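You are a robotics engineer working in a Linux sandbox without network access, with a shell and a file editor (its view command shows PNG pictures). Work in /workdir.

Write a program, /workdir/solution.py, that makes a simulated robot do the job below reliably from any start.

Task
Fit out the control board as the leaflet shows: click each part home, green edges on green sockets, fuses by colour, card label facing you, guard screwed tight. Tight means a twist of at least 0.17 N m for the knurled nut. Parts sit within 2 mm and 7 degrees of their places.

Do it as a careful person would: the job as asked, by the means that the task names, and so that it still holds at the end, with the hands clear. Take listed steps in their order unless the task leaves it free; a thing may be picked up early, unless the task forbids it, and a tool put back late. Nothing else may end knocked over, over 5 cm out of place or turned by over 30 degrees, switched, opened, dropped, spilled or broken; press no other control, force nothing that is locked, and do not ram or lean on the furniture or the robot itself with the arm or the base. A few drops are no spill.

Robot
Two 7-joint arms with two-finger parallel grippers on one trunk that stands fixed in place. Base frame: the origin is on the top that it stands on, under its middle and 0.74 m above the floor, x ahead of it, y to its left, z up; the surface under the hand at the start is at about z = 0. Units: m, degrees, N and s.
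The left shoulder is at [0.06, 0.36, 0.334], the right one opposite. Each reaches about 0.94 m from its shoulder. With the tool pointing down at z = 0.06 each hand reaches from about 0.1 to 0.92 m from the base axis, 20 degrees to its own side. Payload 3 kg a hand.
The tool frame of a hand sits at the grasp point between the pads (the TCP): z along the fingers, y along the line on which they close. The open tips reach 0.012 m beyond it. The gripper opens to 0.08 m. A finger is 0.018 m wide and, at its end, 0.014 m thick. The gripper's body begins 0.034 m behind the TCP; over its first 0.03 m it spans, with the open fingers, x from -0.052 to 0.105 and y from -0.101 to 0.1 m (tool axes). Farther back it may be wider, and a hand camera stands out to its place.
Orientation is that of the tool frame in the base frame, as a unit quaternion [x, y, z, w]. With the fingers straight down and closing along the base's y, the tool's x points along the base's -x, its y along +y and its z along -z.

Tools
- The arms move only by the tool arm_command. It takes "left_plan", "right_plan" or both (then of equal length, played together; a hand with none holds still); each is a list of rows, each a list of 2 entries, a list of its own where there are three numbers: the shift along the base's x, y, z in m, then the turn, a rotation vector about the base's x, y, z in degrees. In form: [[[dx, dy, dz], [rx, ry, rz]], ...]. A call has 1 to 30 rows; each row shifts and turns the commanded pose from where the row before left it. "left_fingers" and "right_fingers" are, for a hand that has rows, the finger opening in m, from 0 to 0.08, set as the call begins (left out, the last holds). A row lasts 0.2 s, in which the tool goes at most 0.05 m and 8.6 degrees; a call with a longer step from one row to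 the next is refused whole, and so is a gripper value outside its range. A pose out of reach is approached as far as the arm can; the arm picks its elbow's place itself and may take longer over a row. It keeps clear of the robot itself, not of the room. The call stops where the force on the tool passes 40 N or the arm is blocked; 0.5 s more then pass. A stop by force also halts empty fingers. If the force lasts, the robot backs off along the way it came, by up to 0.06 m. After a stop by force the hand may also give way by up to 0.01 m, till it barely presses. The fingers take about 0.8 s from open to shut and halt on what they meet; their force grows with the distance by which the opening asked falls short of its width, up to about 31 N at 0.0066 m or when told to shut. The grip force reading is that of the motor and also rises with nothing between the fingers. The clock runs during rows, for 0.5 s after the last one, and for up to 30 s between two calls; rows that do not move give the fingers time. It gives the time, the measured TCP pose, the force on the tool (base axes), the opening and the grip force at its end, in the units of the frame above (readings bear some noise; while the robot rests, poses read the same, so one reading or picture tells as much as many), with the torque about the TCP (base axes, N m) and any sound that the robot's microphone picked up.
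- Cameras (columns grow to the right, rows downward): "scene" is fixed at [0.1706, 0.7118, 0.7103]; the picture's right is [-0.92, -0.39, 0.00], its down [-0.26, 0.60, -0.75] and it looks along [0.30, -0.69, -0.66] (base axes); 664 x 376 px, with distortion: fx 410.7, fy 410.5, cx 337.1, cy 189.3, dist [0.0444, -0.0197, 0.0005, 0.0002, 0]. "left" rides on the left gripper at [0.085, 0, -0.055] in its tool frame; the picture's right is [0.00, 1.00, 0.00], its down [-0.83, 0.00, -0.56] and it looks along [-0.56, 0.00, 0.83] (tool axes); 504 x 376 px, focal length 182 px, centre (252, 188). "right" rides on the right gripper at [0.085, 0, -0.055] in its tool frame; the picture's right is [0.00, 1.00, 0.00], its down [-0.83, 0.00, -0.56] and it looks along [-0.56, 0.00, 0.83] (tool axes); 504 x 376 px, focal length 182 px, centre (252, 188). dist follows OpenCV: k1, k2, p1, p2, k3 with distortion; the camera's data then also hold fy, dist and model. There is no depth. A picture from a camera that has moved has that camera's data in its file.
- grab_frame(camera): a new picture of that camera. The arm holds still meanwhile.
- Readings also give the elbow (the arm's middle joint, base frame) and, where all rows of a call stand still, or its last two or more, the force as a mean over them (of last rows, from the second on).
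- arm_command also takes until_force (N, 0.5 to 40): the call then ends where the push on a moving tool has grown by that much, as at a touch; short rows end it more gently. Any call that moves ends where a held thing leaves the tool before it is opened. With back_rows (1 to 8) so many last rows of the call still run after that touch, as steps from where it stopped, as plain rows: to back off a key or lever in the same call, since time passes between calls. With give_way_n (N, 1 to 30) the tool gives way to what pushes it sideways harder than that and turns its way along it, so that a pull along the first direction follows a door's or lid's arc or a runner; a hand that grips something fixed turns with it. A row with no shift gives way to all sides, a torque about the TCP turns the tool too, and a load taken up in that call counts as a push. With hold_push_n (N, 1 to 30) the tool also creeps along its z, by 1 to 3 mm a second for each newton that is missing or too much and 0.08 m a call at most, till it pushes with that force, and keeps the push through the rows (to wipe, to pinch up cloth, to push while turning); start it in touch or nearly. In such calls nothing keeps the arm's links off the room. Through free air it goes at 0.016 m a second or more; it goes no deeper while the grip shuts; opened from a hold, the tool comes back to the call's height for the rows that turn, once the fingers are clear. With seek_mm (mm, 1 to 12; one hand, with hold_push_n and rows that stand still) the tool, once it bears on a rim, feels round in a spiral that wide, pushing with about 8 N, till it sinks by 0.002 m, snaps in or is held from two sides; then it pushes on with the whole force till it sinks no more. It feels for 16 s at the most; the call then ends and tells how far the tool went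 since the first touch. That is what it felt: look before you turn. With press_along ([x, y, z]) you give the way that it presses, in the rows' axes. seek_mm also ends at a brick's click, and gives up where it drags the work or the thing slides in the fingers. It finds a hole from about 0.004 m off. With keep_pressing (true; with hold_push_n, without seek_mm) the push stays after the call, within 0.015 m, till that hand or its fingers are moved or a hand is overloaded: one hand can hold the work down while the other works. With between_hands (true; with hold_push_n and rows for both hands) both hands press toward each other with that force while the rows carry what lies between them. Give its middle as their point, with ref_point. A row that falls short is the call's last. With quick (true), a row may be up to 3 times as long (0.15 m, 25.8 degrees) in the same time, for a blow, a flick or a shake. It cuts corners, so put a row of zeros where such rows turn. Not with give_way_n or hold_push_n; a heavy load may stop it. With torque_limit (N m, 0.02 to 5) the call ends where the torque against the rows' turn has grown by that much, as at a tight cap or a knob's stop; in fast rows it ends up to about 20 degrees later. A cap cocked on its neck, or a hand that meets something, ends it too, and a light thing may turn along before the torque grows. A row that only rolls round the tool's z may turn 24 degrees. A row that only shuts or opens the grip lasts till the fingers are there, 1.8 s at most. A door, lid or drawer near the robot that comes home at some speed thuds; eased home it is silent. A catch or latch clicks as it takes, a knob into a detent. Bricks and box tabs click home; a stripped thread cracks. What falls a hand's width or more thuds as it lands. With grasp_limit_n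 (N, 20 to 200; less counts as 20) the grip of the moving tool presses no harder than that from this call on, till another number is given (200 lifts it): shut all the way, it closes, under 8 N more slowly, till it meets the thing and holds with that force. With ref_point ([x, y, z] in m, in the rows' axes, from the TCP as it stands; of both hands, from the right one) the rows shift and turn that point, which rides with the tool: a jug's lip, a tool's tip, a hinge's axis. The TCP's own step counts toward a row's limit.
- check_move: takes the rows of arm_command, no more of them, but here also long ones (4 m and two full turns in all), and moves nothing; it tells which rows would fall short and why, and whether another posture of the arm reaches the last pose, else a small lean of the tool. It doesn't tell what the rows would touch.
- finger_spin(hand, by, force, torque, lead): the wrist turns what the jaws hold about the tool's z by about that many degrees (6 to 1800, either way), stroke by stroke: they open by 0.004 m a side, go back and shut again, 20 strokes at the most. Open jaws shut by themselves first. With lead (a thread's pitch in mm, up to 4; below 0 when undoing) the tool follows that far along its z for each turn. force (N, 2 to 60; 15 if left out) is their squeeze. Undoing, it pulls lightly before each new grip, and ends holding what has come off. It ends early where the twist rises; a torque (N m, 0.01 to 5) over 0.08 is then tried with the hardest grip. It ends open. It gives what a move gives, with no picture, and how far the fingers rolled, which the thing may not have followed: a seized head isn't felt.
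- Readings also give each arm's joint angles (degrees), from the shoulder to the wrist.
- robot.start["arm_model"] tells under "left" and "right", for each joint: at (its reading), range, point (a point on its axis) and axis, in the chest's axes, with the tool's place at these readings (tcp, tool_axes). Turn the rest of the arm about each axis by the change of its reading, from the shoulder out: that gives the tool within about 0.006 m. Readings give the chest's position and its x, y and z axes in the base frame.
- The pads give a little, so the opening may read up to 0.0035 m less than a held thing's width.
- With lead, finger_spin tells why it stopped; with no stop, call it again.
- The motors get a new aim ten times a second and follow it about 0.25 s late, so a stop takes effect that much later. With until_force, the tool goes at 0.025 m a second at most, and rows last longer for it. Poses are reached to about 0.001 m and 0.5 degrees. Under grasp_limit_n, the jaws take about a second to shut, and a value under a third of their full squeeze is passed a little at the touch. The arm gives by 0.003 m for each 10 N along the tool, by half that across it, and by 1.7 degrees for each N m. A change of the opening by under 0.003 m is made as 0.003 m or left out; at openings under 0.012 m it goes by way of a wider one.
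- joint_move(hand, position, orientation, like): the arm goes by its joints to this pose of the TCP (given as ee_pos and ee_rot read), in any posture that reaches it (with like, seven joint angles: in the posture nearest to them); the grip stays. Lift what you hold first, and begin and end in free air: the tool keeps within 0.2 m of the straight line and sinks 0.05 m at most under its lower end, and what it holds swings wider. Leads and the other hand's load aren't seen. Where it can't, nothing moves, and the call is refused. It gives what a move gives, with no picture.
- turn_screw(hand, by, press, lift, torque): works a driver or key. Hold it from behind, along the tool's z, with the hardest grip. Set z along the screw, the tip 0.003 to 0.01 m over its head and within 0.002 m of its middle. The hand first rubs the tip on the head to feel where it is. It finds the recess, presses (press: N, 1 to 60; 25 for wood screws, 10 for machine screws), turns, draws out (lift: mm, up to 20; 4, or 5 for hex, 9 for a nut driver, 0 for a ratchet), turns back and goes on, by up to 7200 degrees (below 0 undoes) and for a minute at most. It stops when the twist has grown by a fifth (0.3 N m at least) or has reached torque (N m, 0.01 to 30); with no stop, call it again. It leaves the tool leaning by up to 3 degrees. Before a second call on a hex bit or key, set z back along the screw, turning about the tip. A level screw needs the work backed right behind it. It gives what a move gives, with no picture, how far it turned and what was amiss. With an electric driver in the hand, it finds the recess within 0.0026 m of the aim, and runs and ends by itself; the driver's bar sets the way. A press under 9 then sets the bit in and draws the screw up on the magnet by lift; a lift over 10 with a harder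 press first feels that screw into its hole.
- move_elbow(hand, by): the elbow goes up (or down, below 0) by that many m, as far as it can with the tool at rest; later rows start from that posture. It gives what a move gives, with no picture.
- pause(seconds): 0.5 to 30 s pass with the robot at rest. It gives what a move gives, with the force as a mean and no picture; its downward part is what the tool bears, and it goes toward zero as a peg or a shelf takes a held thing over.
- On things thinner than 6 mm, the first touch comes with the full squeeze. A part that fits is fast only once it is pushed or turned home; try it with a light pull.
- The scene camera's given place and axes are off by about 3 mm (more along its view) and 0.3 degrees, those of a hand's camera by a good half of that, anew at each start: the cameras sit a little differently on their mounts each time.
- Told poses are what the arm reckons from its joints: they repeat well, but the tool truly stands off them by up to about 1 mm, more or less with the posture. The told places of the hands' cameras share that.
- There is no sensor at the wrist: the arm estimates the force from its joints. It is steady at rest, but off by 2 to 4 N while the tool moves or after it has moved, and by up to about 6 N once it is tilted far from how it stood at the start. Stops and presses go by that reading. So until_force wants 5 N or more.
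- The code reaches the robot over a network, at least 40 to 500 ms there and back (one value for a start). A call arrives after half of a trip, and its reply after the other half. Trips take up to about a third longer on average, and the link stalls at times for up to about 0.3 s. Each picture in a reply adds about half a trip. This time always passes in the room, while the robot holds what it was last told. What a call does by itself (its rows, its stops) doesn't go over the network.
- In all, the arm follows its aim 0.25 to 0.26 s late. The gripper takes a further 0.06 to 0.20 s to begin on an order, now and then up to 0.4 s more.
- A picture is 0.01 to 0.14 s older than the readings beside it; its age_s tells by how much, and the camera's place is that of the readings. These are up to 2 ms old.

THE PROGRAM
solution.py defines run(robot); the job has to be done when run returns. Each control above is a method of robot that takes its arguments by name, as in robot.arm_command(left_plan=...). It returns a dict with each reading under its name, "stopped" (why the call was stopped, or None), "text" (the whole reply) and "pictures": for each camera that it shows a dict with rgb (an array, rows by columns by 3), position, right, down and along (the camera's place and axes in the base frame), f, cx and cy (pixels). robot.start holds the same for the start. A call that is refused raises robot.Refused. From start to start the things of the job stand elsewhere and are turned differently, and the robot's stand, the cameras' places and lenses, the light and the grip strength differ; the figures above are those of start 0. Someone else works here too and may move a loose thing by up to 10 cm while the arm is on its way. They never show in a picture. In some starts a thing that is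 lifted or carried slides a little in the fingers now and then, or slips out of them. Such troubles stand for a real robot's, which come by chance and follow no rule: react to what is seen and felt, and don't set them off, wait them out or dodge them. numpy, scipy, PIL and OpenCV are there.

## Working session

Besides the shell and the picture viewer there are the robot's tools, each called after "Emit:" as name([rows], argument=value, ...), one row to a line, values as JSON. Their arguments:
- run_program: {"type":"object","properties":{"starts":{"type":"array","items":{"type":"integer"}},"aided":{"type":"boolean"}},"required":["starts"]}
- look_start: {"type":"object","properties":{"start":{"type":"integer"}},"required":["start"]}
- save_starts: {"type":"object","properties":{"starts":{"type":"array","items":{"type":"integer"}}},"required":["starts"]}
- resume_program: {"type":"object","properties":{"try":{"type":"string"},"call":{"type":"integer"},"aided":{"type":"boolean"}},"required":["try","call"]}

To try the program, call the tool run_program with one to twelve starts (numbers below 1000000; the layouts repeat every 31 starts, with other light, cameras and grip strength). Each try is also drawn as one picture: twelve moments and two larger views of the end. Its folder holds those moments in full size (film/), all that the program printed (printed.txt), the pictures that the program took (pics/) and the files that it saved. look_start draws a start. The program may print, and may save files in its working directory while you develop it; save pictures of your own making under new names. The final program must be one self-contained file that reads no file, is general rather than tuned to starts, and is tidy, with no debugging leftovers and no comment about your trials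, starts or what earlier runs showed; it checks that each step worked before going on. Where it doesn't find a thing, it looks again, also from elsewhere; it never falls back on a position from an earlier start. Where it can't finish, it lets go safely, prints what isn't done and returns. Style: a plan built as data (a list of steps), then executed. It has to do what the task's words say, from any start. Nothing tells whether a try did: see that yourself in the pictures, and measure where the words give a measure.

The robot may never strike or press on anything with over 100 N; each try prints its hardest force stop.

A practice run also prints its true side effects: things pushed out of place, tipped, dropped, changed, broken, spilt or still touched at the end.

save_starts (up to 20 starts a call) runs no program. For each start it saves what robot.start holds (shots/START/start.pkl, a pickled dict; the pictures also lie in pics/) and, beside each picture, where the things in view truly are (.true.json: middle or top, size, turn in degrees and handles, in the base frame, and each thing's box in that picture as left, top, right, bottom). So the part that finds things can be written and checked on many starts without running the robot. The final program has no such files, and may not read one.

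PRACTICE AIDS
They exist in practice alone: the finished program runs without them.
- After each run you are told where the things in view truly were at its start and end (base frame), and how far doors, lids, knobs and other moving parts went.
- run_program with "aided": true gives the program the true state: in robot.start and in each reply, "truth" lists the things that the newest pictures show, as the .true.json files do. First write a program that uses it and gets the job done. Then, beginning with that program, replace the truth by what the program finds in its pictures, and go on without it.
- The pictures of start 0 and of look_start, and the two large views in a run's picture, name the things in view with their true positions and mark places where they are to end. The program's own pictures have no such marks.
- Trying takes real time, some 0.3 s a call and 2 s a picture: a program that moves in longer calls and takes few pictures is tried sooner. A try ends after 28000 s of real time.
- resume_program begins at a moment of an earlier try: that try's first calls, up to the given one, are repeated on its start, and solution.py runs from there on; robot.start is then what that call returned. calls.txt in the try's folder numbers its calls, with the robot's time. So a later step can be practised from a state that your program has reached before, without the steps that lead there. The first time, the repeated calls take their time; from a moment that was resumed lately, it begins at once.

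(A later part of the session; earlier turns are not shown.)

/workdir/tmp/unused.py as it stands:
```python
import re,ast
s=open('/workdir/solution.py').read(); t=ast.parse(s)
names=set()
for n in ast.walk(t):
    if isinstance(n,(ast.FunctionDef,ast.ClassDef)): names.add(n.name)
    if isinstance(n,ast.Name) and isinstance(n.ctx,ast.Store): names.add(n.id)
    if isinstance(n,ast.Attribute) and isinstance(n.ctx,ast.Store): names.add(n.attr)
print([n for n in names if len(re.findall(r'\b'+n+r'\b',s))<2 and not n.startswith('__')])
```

View /workdir/tmp/l1.png

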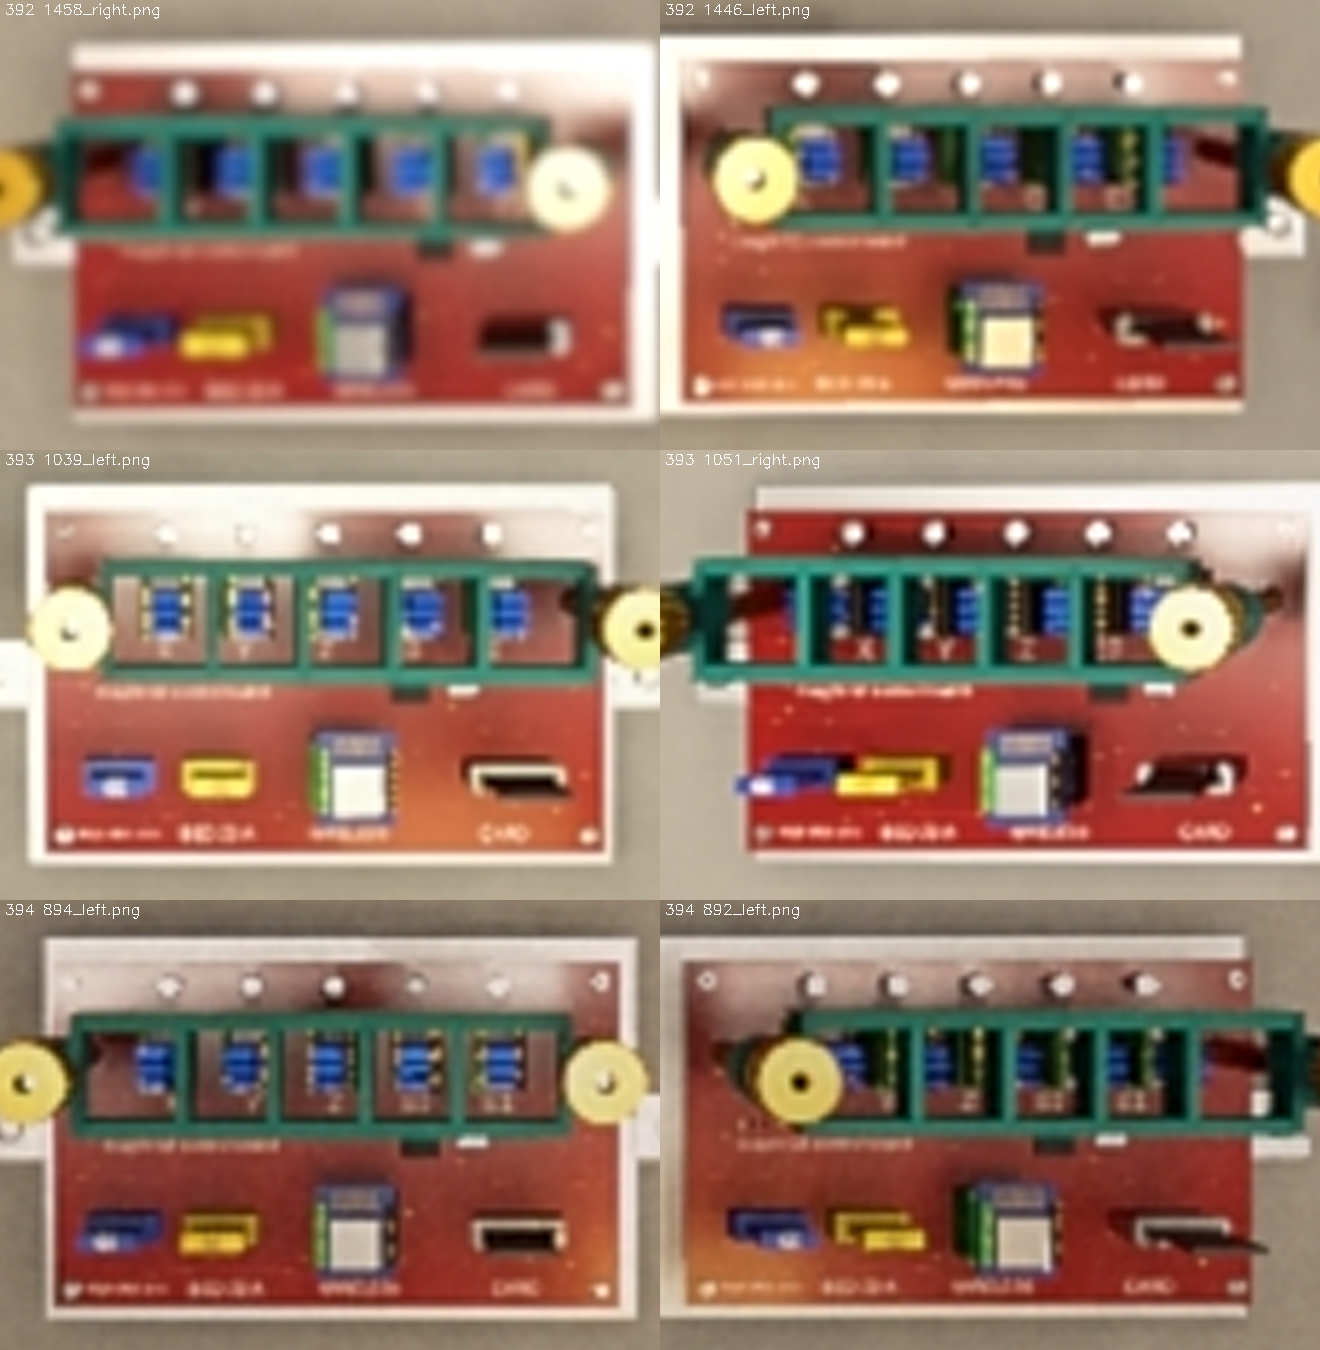

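View /workdir/tmp/l2.png

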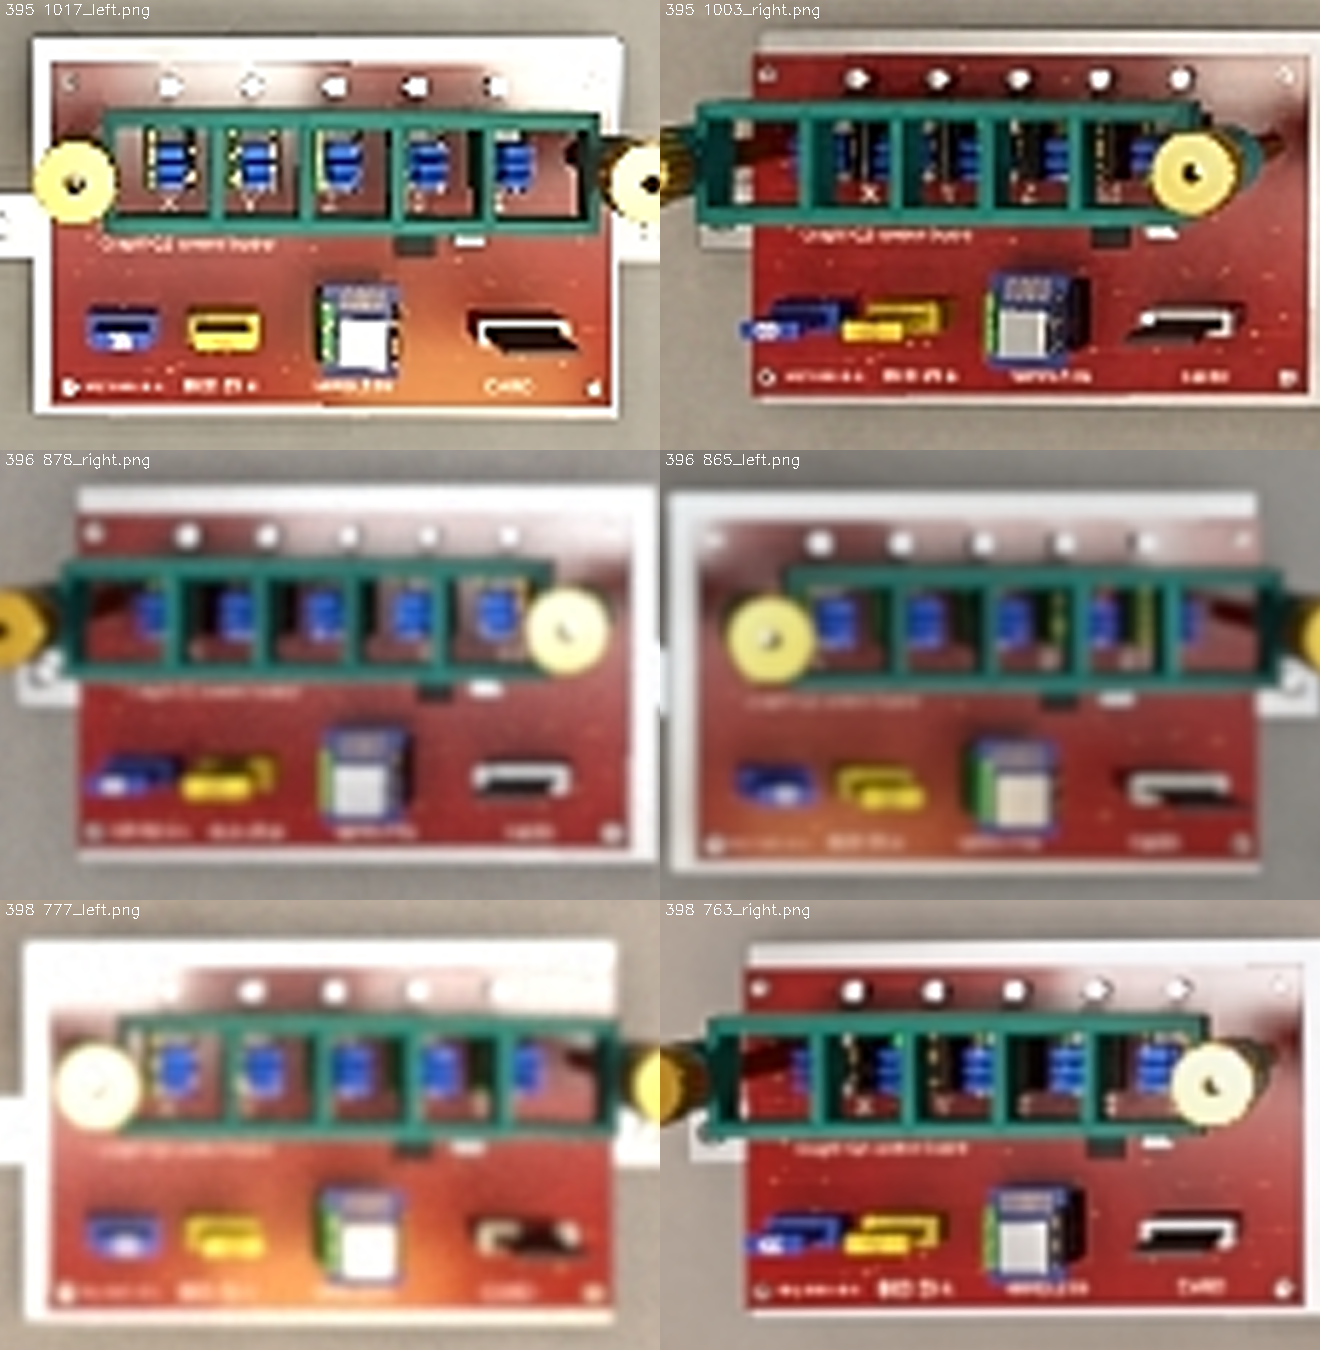

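View /workdir/tmp/l3.png

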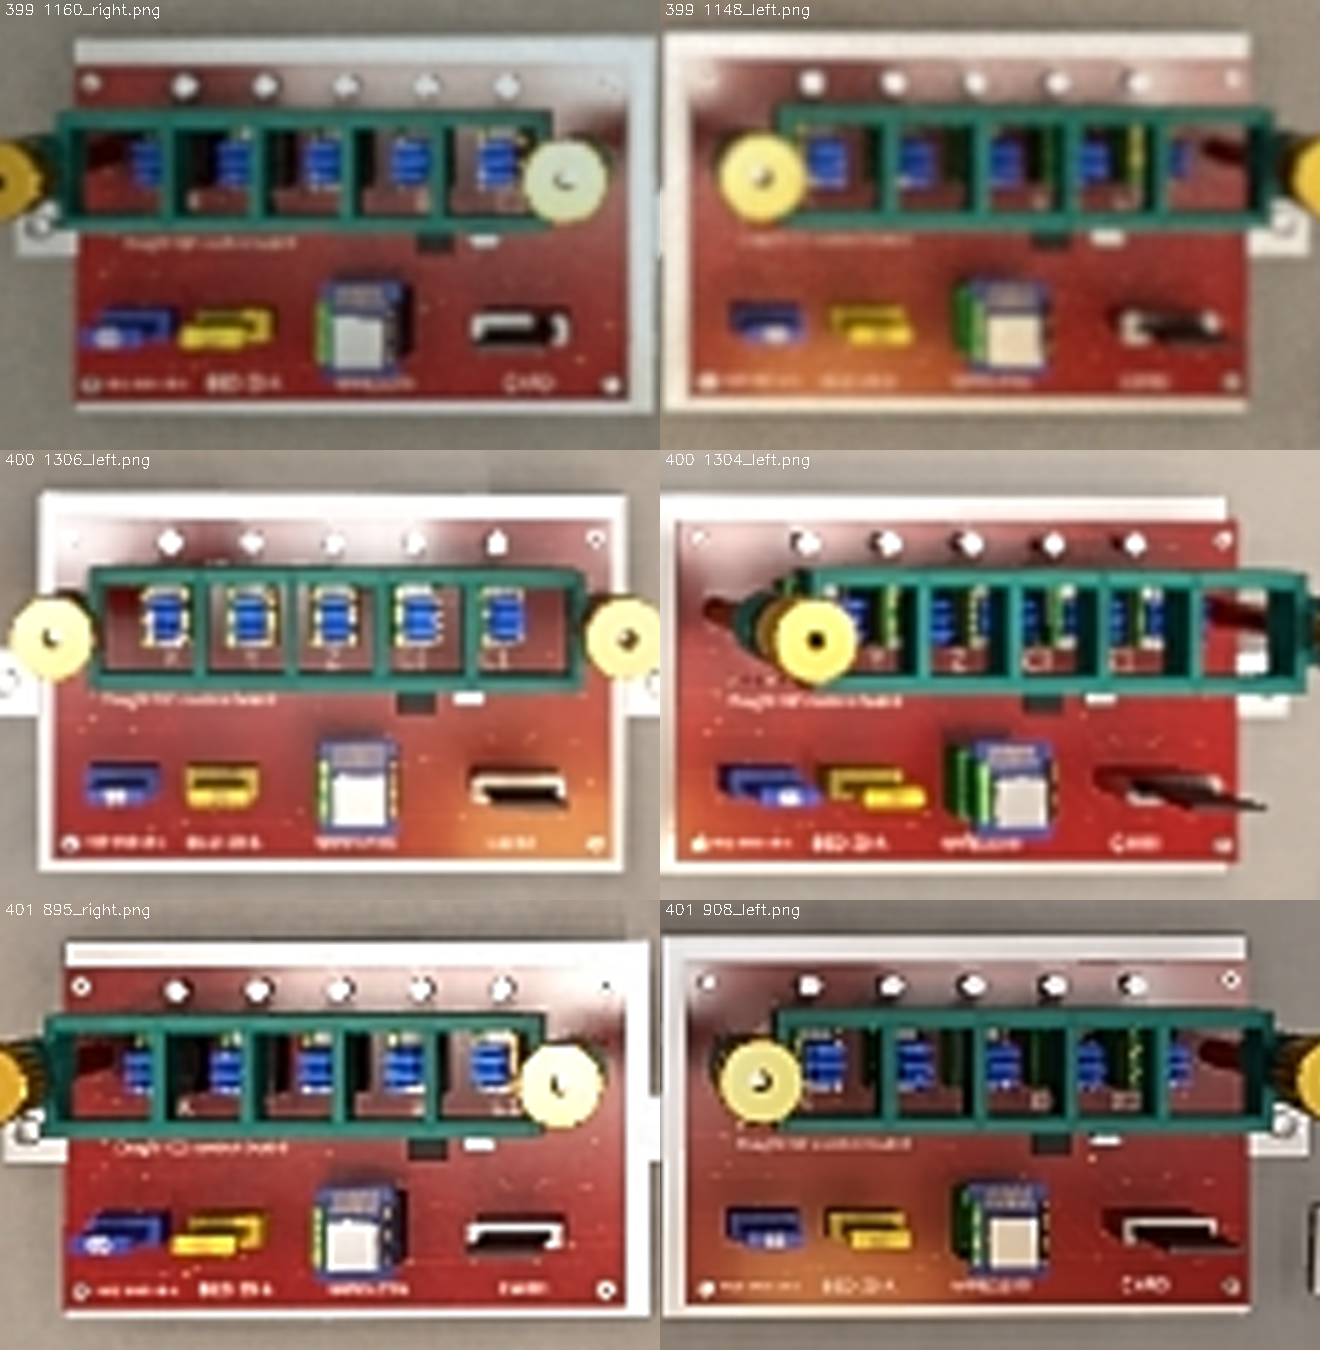

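```bash
cd /workdir && head -c 1200 runs/050_start399/calls.txt; echo; for s in 392 393 394 395 396 397 398 399 400 401; do echo $s clicks $(grep -ci click runs/050_start$s/calls.txt); done; grep -n -i "spin" runs/050_start399/calls.txt | cut -c1-300
```

```text
1 1.4 s arm_command
2 2.3 s arm_command
3 3.5 s joint_move
4 6.2 s joint_move
5 6.3 s grab_frame
6 8.4 s joint_move
7 10.1 s joint_move
8 10.3 s grab_frame
9 12.2 s joint_move
10 12.4 s grab_frame
11 14.2 s joint_move
12 15.4 s joint_move
13 15.6 s grab_frame
14 17.9 s joint_move
15 19.3 s joint_move
16 20.8 s joint_move
17 21.0 s grab_frame
18 22.2 s joint_move
19 24.7 s joint_move
20 24.9 s grab_frame
21 27.5 s joint_move
22 27.7 s grab_frame
23 29.5 s joint_move
24 30.7 s joint_move
25 30.9 s grab_frame
26 33.2 s joint_move
27 35.7 s joint_move
28 37.0 s joint_move
29 68.3 s arm_command
30 69.9 s joint_move
31 72.1 s joint_move
32 74.1 s joint_move
33 76.0 s joint_move
34 76.2 s check_move
35 76.4 s grab_frame
36 78.1 s arm_command
37 81.4 s arm_command
38 82.8 s arm_command
39 84.9 s arm_command
40 87.4 s joint_move
41 89.7 s joint_move
42 91.4 s joint_move
43 93.2 s joint_move
44 94.3 s joint_move
45 96.2 s joint_move
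46 96.4 s grab_frame
47 99.3 s joint_move
48 99.5 s grab_frame
49 102.1 s joint_move
50 102.3 s grab_frame
51 104.2 s joint_move
52 104.4 s grab_frame
53 107.3 s joint_move
54 107.5 s grab_frame
55 109.6 s joint_move
56 109.8 s grab_frame
57 111.7 s joint_move
58
392 clicks 0
393 clicks 0
394 clicks 0
395 clicks 0
396 clicks 0
397 clicks 0
398 clicks 0
399 clicks 0
400 clicks 0
401 clicks 0
```

```bash
cd /workdir && sed -n 2060,2270p solution.py; grep -n -i "trial\|start [0-9]\|run [0-9]\|earlier\|debug\|todo" solution.py; grep -n "^import\|^from" solution.py; python tmp/unused.py 2>&1 | tail
```

```text
    def put_down(self, arm, pose):
        """Sets the load down at the pose; again and at a slant, if the jaws then find it hanging on a pad."""
        tool = pose @ arm.load.pose.inverse()
        self.travel(arm, tool.backed(HOVER).raised(LIFT), then=[tool.raised(LIFT), tool])
        self.table.loose.append(Thing(arm.load.kind, arm.load.kind.settled(pose)))
        for slant in (0, -10, 10, -15, 15, -10, 10):
            slanted = tool @ Pose(R=Ry(slant))
            arm.move_to(slanted.raised(0.025), 0.015)
            arm.feel_to(slanted.raised(-0.004))
            arm.release(SPARE)
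            arm.move_to(tool.backed(0.04), 0.015)
            if not arm.pinch(arm.grasp):
                break
        arm.move_to(tool.backed(HOVER))

    def pass_on(self, giver, way):
        """Holds the load out for the other hand to take, and gives that arm."""
        taker, second = self.arms[OTHER[giver.hand]], way.second
        offered = way.meeting @ way.grasp.pose
        self.travel(giver, offered, then=[offered.backed(HOVER)])
        giver.inspect_load(giver.look())
        tool = giver.held.pose @ second.pose
        self.travel(taker, tool.backed(0.045), second.opening, [tool])
        try:
            seen = giver.seen_from(taker.look(), giver.load)
            tool = Pose(seen.middle - giver.held.middle) @ tool
            taker.move_to(tool.backed(0.018), 0.012)
            taker.ease_to(tool)
            if not (taker.is_at(tool, 0.0025) and taker.pinch(second)):
                self.planner.bar(taker.hand, tool)
                raise Setback(f'the {taker.hand} hand did not get hold of the {seen.kind.name}')
        except Setback:
            taker.move_to(tool.backed(HOVER), 0.015)
            raise
        taker.hold(seen.kind, second, UPRIGHT)
        giver.release(SPARE)
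        giver.move_to(giver.pose.backed(HOVER), 0.015)
        self.rest(giver)
        return taker

    def check_label(self, holder):
        """Shows a card to the other hand, from one side after another, until its label tells how it is held."""
        looker, grasp, shares = self.arms[OTHER[holder.hand]], holder.grasp, np.array([0.05, 0, 0, 0])
        for sight in CARD_VIEWS[:2] if grasp.pose.p[2] < CARD.middle[2] else CARD_VIEWS[2:]:
            unsure = np.diff(np.sort(shares))[-1] < 0.15
            if unsure and can_pass(grasp, sight) and (shown := self.planner.meeting(holder.hand, grasp, sight)[1]):
                self.travel(holder, shown @ grasp.pose)
                self.travel(looker, shown @ sight.pose, sight.width)
                view = looker.look()
                self.rest(looker)
                shares += [holder.seen_from(view, Thing(CARD, holder.load.pose @ turn)).share for turn in CARD_TURNS]
        if shares.argmax():
            turn = CARD_TURNS[shares.argmax()]
            holder.hold(CARD, replace(grasp, pose=turn @ grasp.pose), holder.restful @ turn.R)
            raise Setback('the card is held the wrong way round')

    # seating

    def aim(self, arm, step):
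        """Hovers over the step's place, looks at it and at the load, and gives the tool's pose with the part home."""
        effort, seat = self.planner.seating(arm.hand, arm.load.pose, arm.grasp.width, step)
        if effort == NEVER:
            raise Setback(f'the {arm.hand} hand does not reach the place')
        home = self.table.board.pose @ seat @ arm.load.pose.inverse()
        self.travel(arm, home.raised(step.rim + 0.02), then=[home])
        view = arm.look()
        seated = joined(*[thing.mesh for thing in self.table.seated])
        hidden = View(view.image, view.p, view.R, view.f, view.centre, view.blocker + arm.held.mesh + seated)
        board = refined([hidden], self.table.board, (3, 3, 1.5, 1), (1.6, 1.0, 0.6, 0.6), 2)
        arm.inspect_load(view, board.mesh + seated)
        if is_turned_about([view], arm.held, 15):
            raise Setback(f'the {step.kind.name} is held the wrong way round')
        return board.pose @ seat @ arm.load.pose.inverse()

    def lower(self, arm, home, step):
        """Lowers the load until it bears on something, and tells how far it then is above home."""
        above = home.raised(step.rim + 0.005)
        if arm.pose.p[2] < above.p[2]:
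            arm.shift(Z * (above.p[2] - arm.pose.p[2]), 0.005)
        arm.move_to(above, 0.008)
        if arm.feel_to(home.raised(-0.003)):
            arm.bear_down(6)
        return arm.pose.p[2] - home.p[2]

    def gauge(self, arm, step):
        """Like aim, whose picture leaves open how far off the load is along the line of sight: setting it on the rim tells."""
        home = self.aim(arm, step)
        self.lower(arm, (home @ arm.load.pose).turned(Rz(step.skew)) @ arm.load.pose.inverse(), step)
        touched = arm.pose.p[2] - step.rim
        if abs(touched - home.p[2]) > 0.002:
            arm.shift(Z * 0.01, 0.005)
            home = self.aim(arm, step)
        sight = home.R @ (CAMERA.p - arm.load.pose.p)
        return home.shifted(sight * np.clip(touched - home.p[2], -0.004, 0.004) / sight[2])

    def set_on(self, arm, step):
        """Brings the load to bear on its place, where it may stand already, and gives the tool's pose with it home."""
        if self.table.is_at_place(arm.held, step):
            home = arm.pose.raised(step.seat.p[2] - arm.held.pose.p[2])
            arm.bear_down(6)
        else:
            home = self.gauge(arm, step)
            self.lower(arm, home, step)
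        return home

    def leave(self, arm, step):
        """Lets go of the seated load and lifts the hand off."""
        self.table.seated.append(Thing(step.kind, self.table.board.pose @ step.seat))
        arm.release(0.008)
        arm.shift(Z * 0.05, 0.015)

    def click_home(self, arm, step):
        arm.clicked = False
        for radius in (1.2, 2.5, 3.5):
            home = self.set_on(arm, step)
            if arm.pose.p[2] - home.p[2] > step.rim - MM:
                arm.bear_down(10, seek_mm=radius)
            if arm.pose.p[2] - home.p[2] < step.rim - MM and self.press(arm, home):
                return self.leave(arm, step)
            arm.shift(Z * (step.rim + 0.015), 0.005)
        raise Lost(f'the {step.kind.name} does not click home')

    def press(self, arm, home):
        """Presses straight down, harder and harder, until the load has clicked and bears firmly, and then eases off."""
        start, given = arm.force, np.zeros(3)
        for _ in range(14):
            if arm.force[2] > (13 if arm.clicked else 32) or arm.pose.p[2] < home.p[2] - 0.007:
                break
            shift = np.r_[(arm.force - start)[:2] * 0.1, max((arm.force[2] - 35) * 0.3, -2)] * MM
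            given += shift
            if arm.play([[shift.tolist(), STILL[1]], STILL]):
                return arm.clicked
        if arm.force[2] > 6:
            arm.shift(np.r_[-given[:2], (arm.force[2] - 3) * 0.3 * MM], 0.005)
        return arm.clicked

    def lay_on(self, arm, step):
        for _ in range(3):
            home = self.aim(arm, step)
            if self.lower(arm, home, step) > 0.004:
                arm.bear_down(8, seek_mm=3.5)
            if arm.pose.p[2] - home.p[2] < 0.003:
                return self.leave(arm, step)
            arm.shift(Z * 0.02, 0.005)
        raise Lost(f'the {step.kind.name} does not go down over the posts')

    def screw_on(self, arm, step):
        """Starts the nut on its stud and runs it down until it is tight."""
        _, start, sweep = self.planner.stroke(arm.hand, step)
        for _ in range(3):
            seat = self.set_on(arm, step) @ arm.load.pose
            if self.start_thread(arm, sweep):
                break
            arm.shift(Z * 0.02, 0.005)
        else:
            raise Lost('the nut does not take on its stud')
        arm.load = None
        try:
            self.run_down(arm, Pose(seat.p + Z * arm.grasp.pose.p[2], start), step.rim, sweep)
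        finally:
            arm.release(SPARE)
            arm.shift(Z * 0.05, 0.015)
        self.table.seated.append(Thing(NUT, seat))

    def start_thread(self, arm, sweep):
        """Turns the held nut about its own axis, and tells whether it then withstands a light pull."""
        nut, grip = arm.held.pose, arm.load.pose.inverse()
        arm.follow([nut.turned(Rz(-turn)).raised(-PITCH * turn / 360) @ grip for turn in np.arange(7.5, sweep + 1, 7.5)])
        before = arm.pose
        arm.shift(Z * 0.005, 0.002)
        holds = arm.pose.p[2] - before.p[2] < 1.5 * MM
        if holds:
            arm.shift(Z * -0.004)
        return holds

    def run_down(self, arm, low, height, sweep):
        """Turns the nut down its stud, and on until it resists at once twice running. Then the pads slip on it."""
        sink, firm = PITCH * sweep / 360, []
        for above in np.arange(height - sink, 0, -sink):
            self.grip_again(arm, low.raised(above))
            arm.roll(-sweep, min(sink, above))
        while firm[-2:] != [True, True]:
            if len(firm) == 16:
                raise Lost('the nut does not get tight')
            self.grip_again(arm, low)
            firm.append(bool(arm.roll(-sweep, torque_limit=TWIST)) and arm.rolled_from(low) < 45)
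        for _ in range(5):
            self.grip_again(arm, low)
            arm.roll(-min(sweep, 135))

    def grip_again(self, arm, tool):
        arm.release(SPARE)
        arm.roll(arm.rolled_from(tool), -1.5 * MM)
        arm.move_to(tool)
        arm.set_fingers(0)

    # the whole job

    def get_rid(self, arm):
        """Puts down what the hand holds: a known load on a free spot, or else on whatever is below it."""
        for _ in range(4 if arm.load else 0):
            with contextlib.suppress(Unreachable, ValueError):
                return self.put_down(arm, self.planner.spare_pose(arm))
        arm.feel_to(arm.pose.raised(-arm.pose.p[2]))
        arm.release(SPARE)
        arm.shift(Z * HOVER, 0.015)
        raise Lost(f'the {arm.hand} hand has set its load down where it was')

    def withdraw(self):
        """Puts down whatever is held, and takes both hands out of the way."""
955:def changed(view, earlier):
956:    """Where the view differs from an earlier one from the same place, and from what is known to be there."""
957:    pixels = earlier.project(view.point_at(pixel_grid(view), 0.01))
958:    change = beyond(view.seen, sampled(earlier.seen, pixels + 0.5), 2)
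959:    return (np.linalg.norm([change, view.odd], axis=3).min(0) > 0.17) & (sampled(earlier.clear, pixels) > 0.99)
967:    for view, earlier in pairs:
969:        new = changed(view, earlier) & view.clear & (own | ~covered(view, parts, 3))
8:import contextlib
9:import functools
10:import heapq
11:import itertools
12:import re
13:from dataclasses import dataclass, field, replace
15:import cv2
16:import numpy as np
17:from scipy.spatial.transform import Rotation
['run']
```

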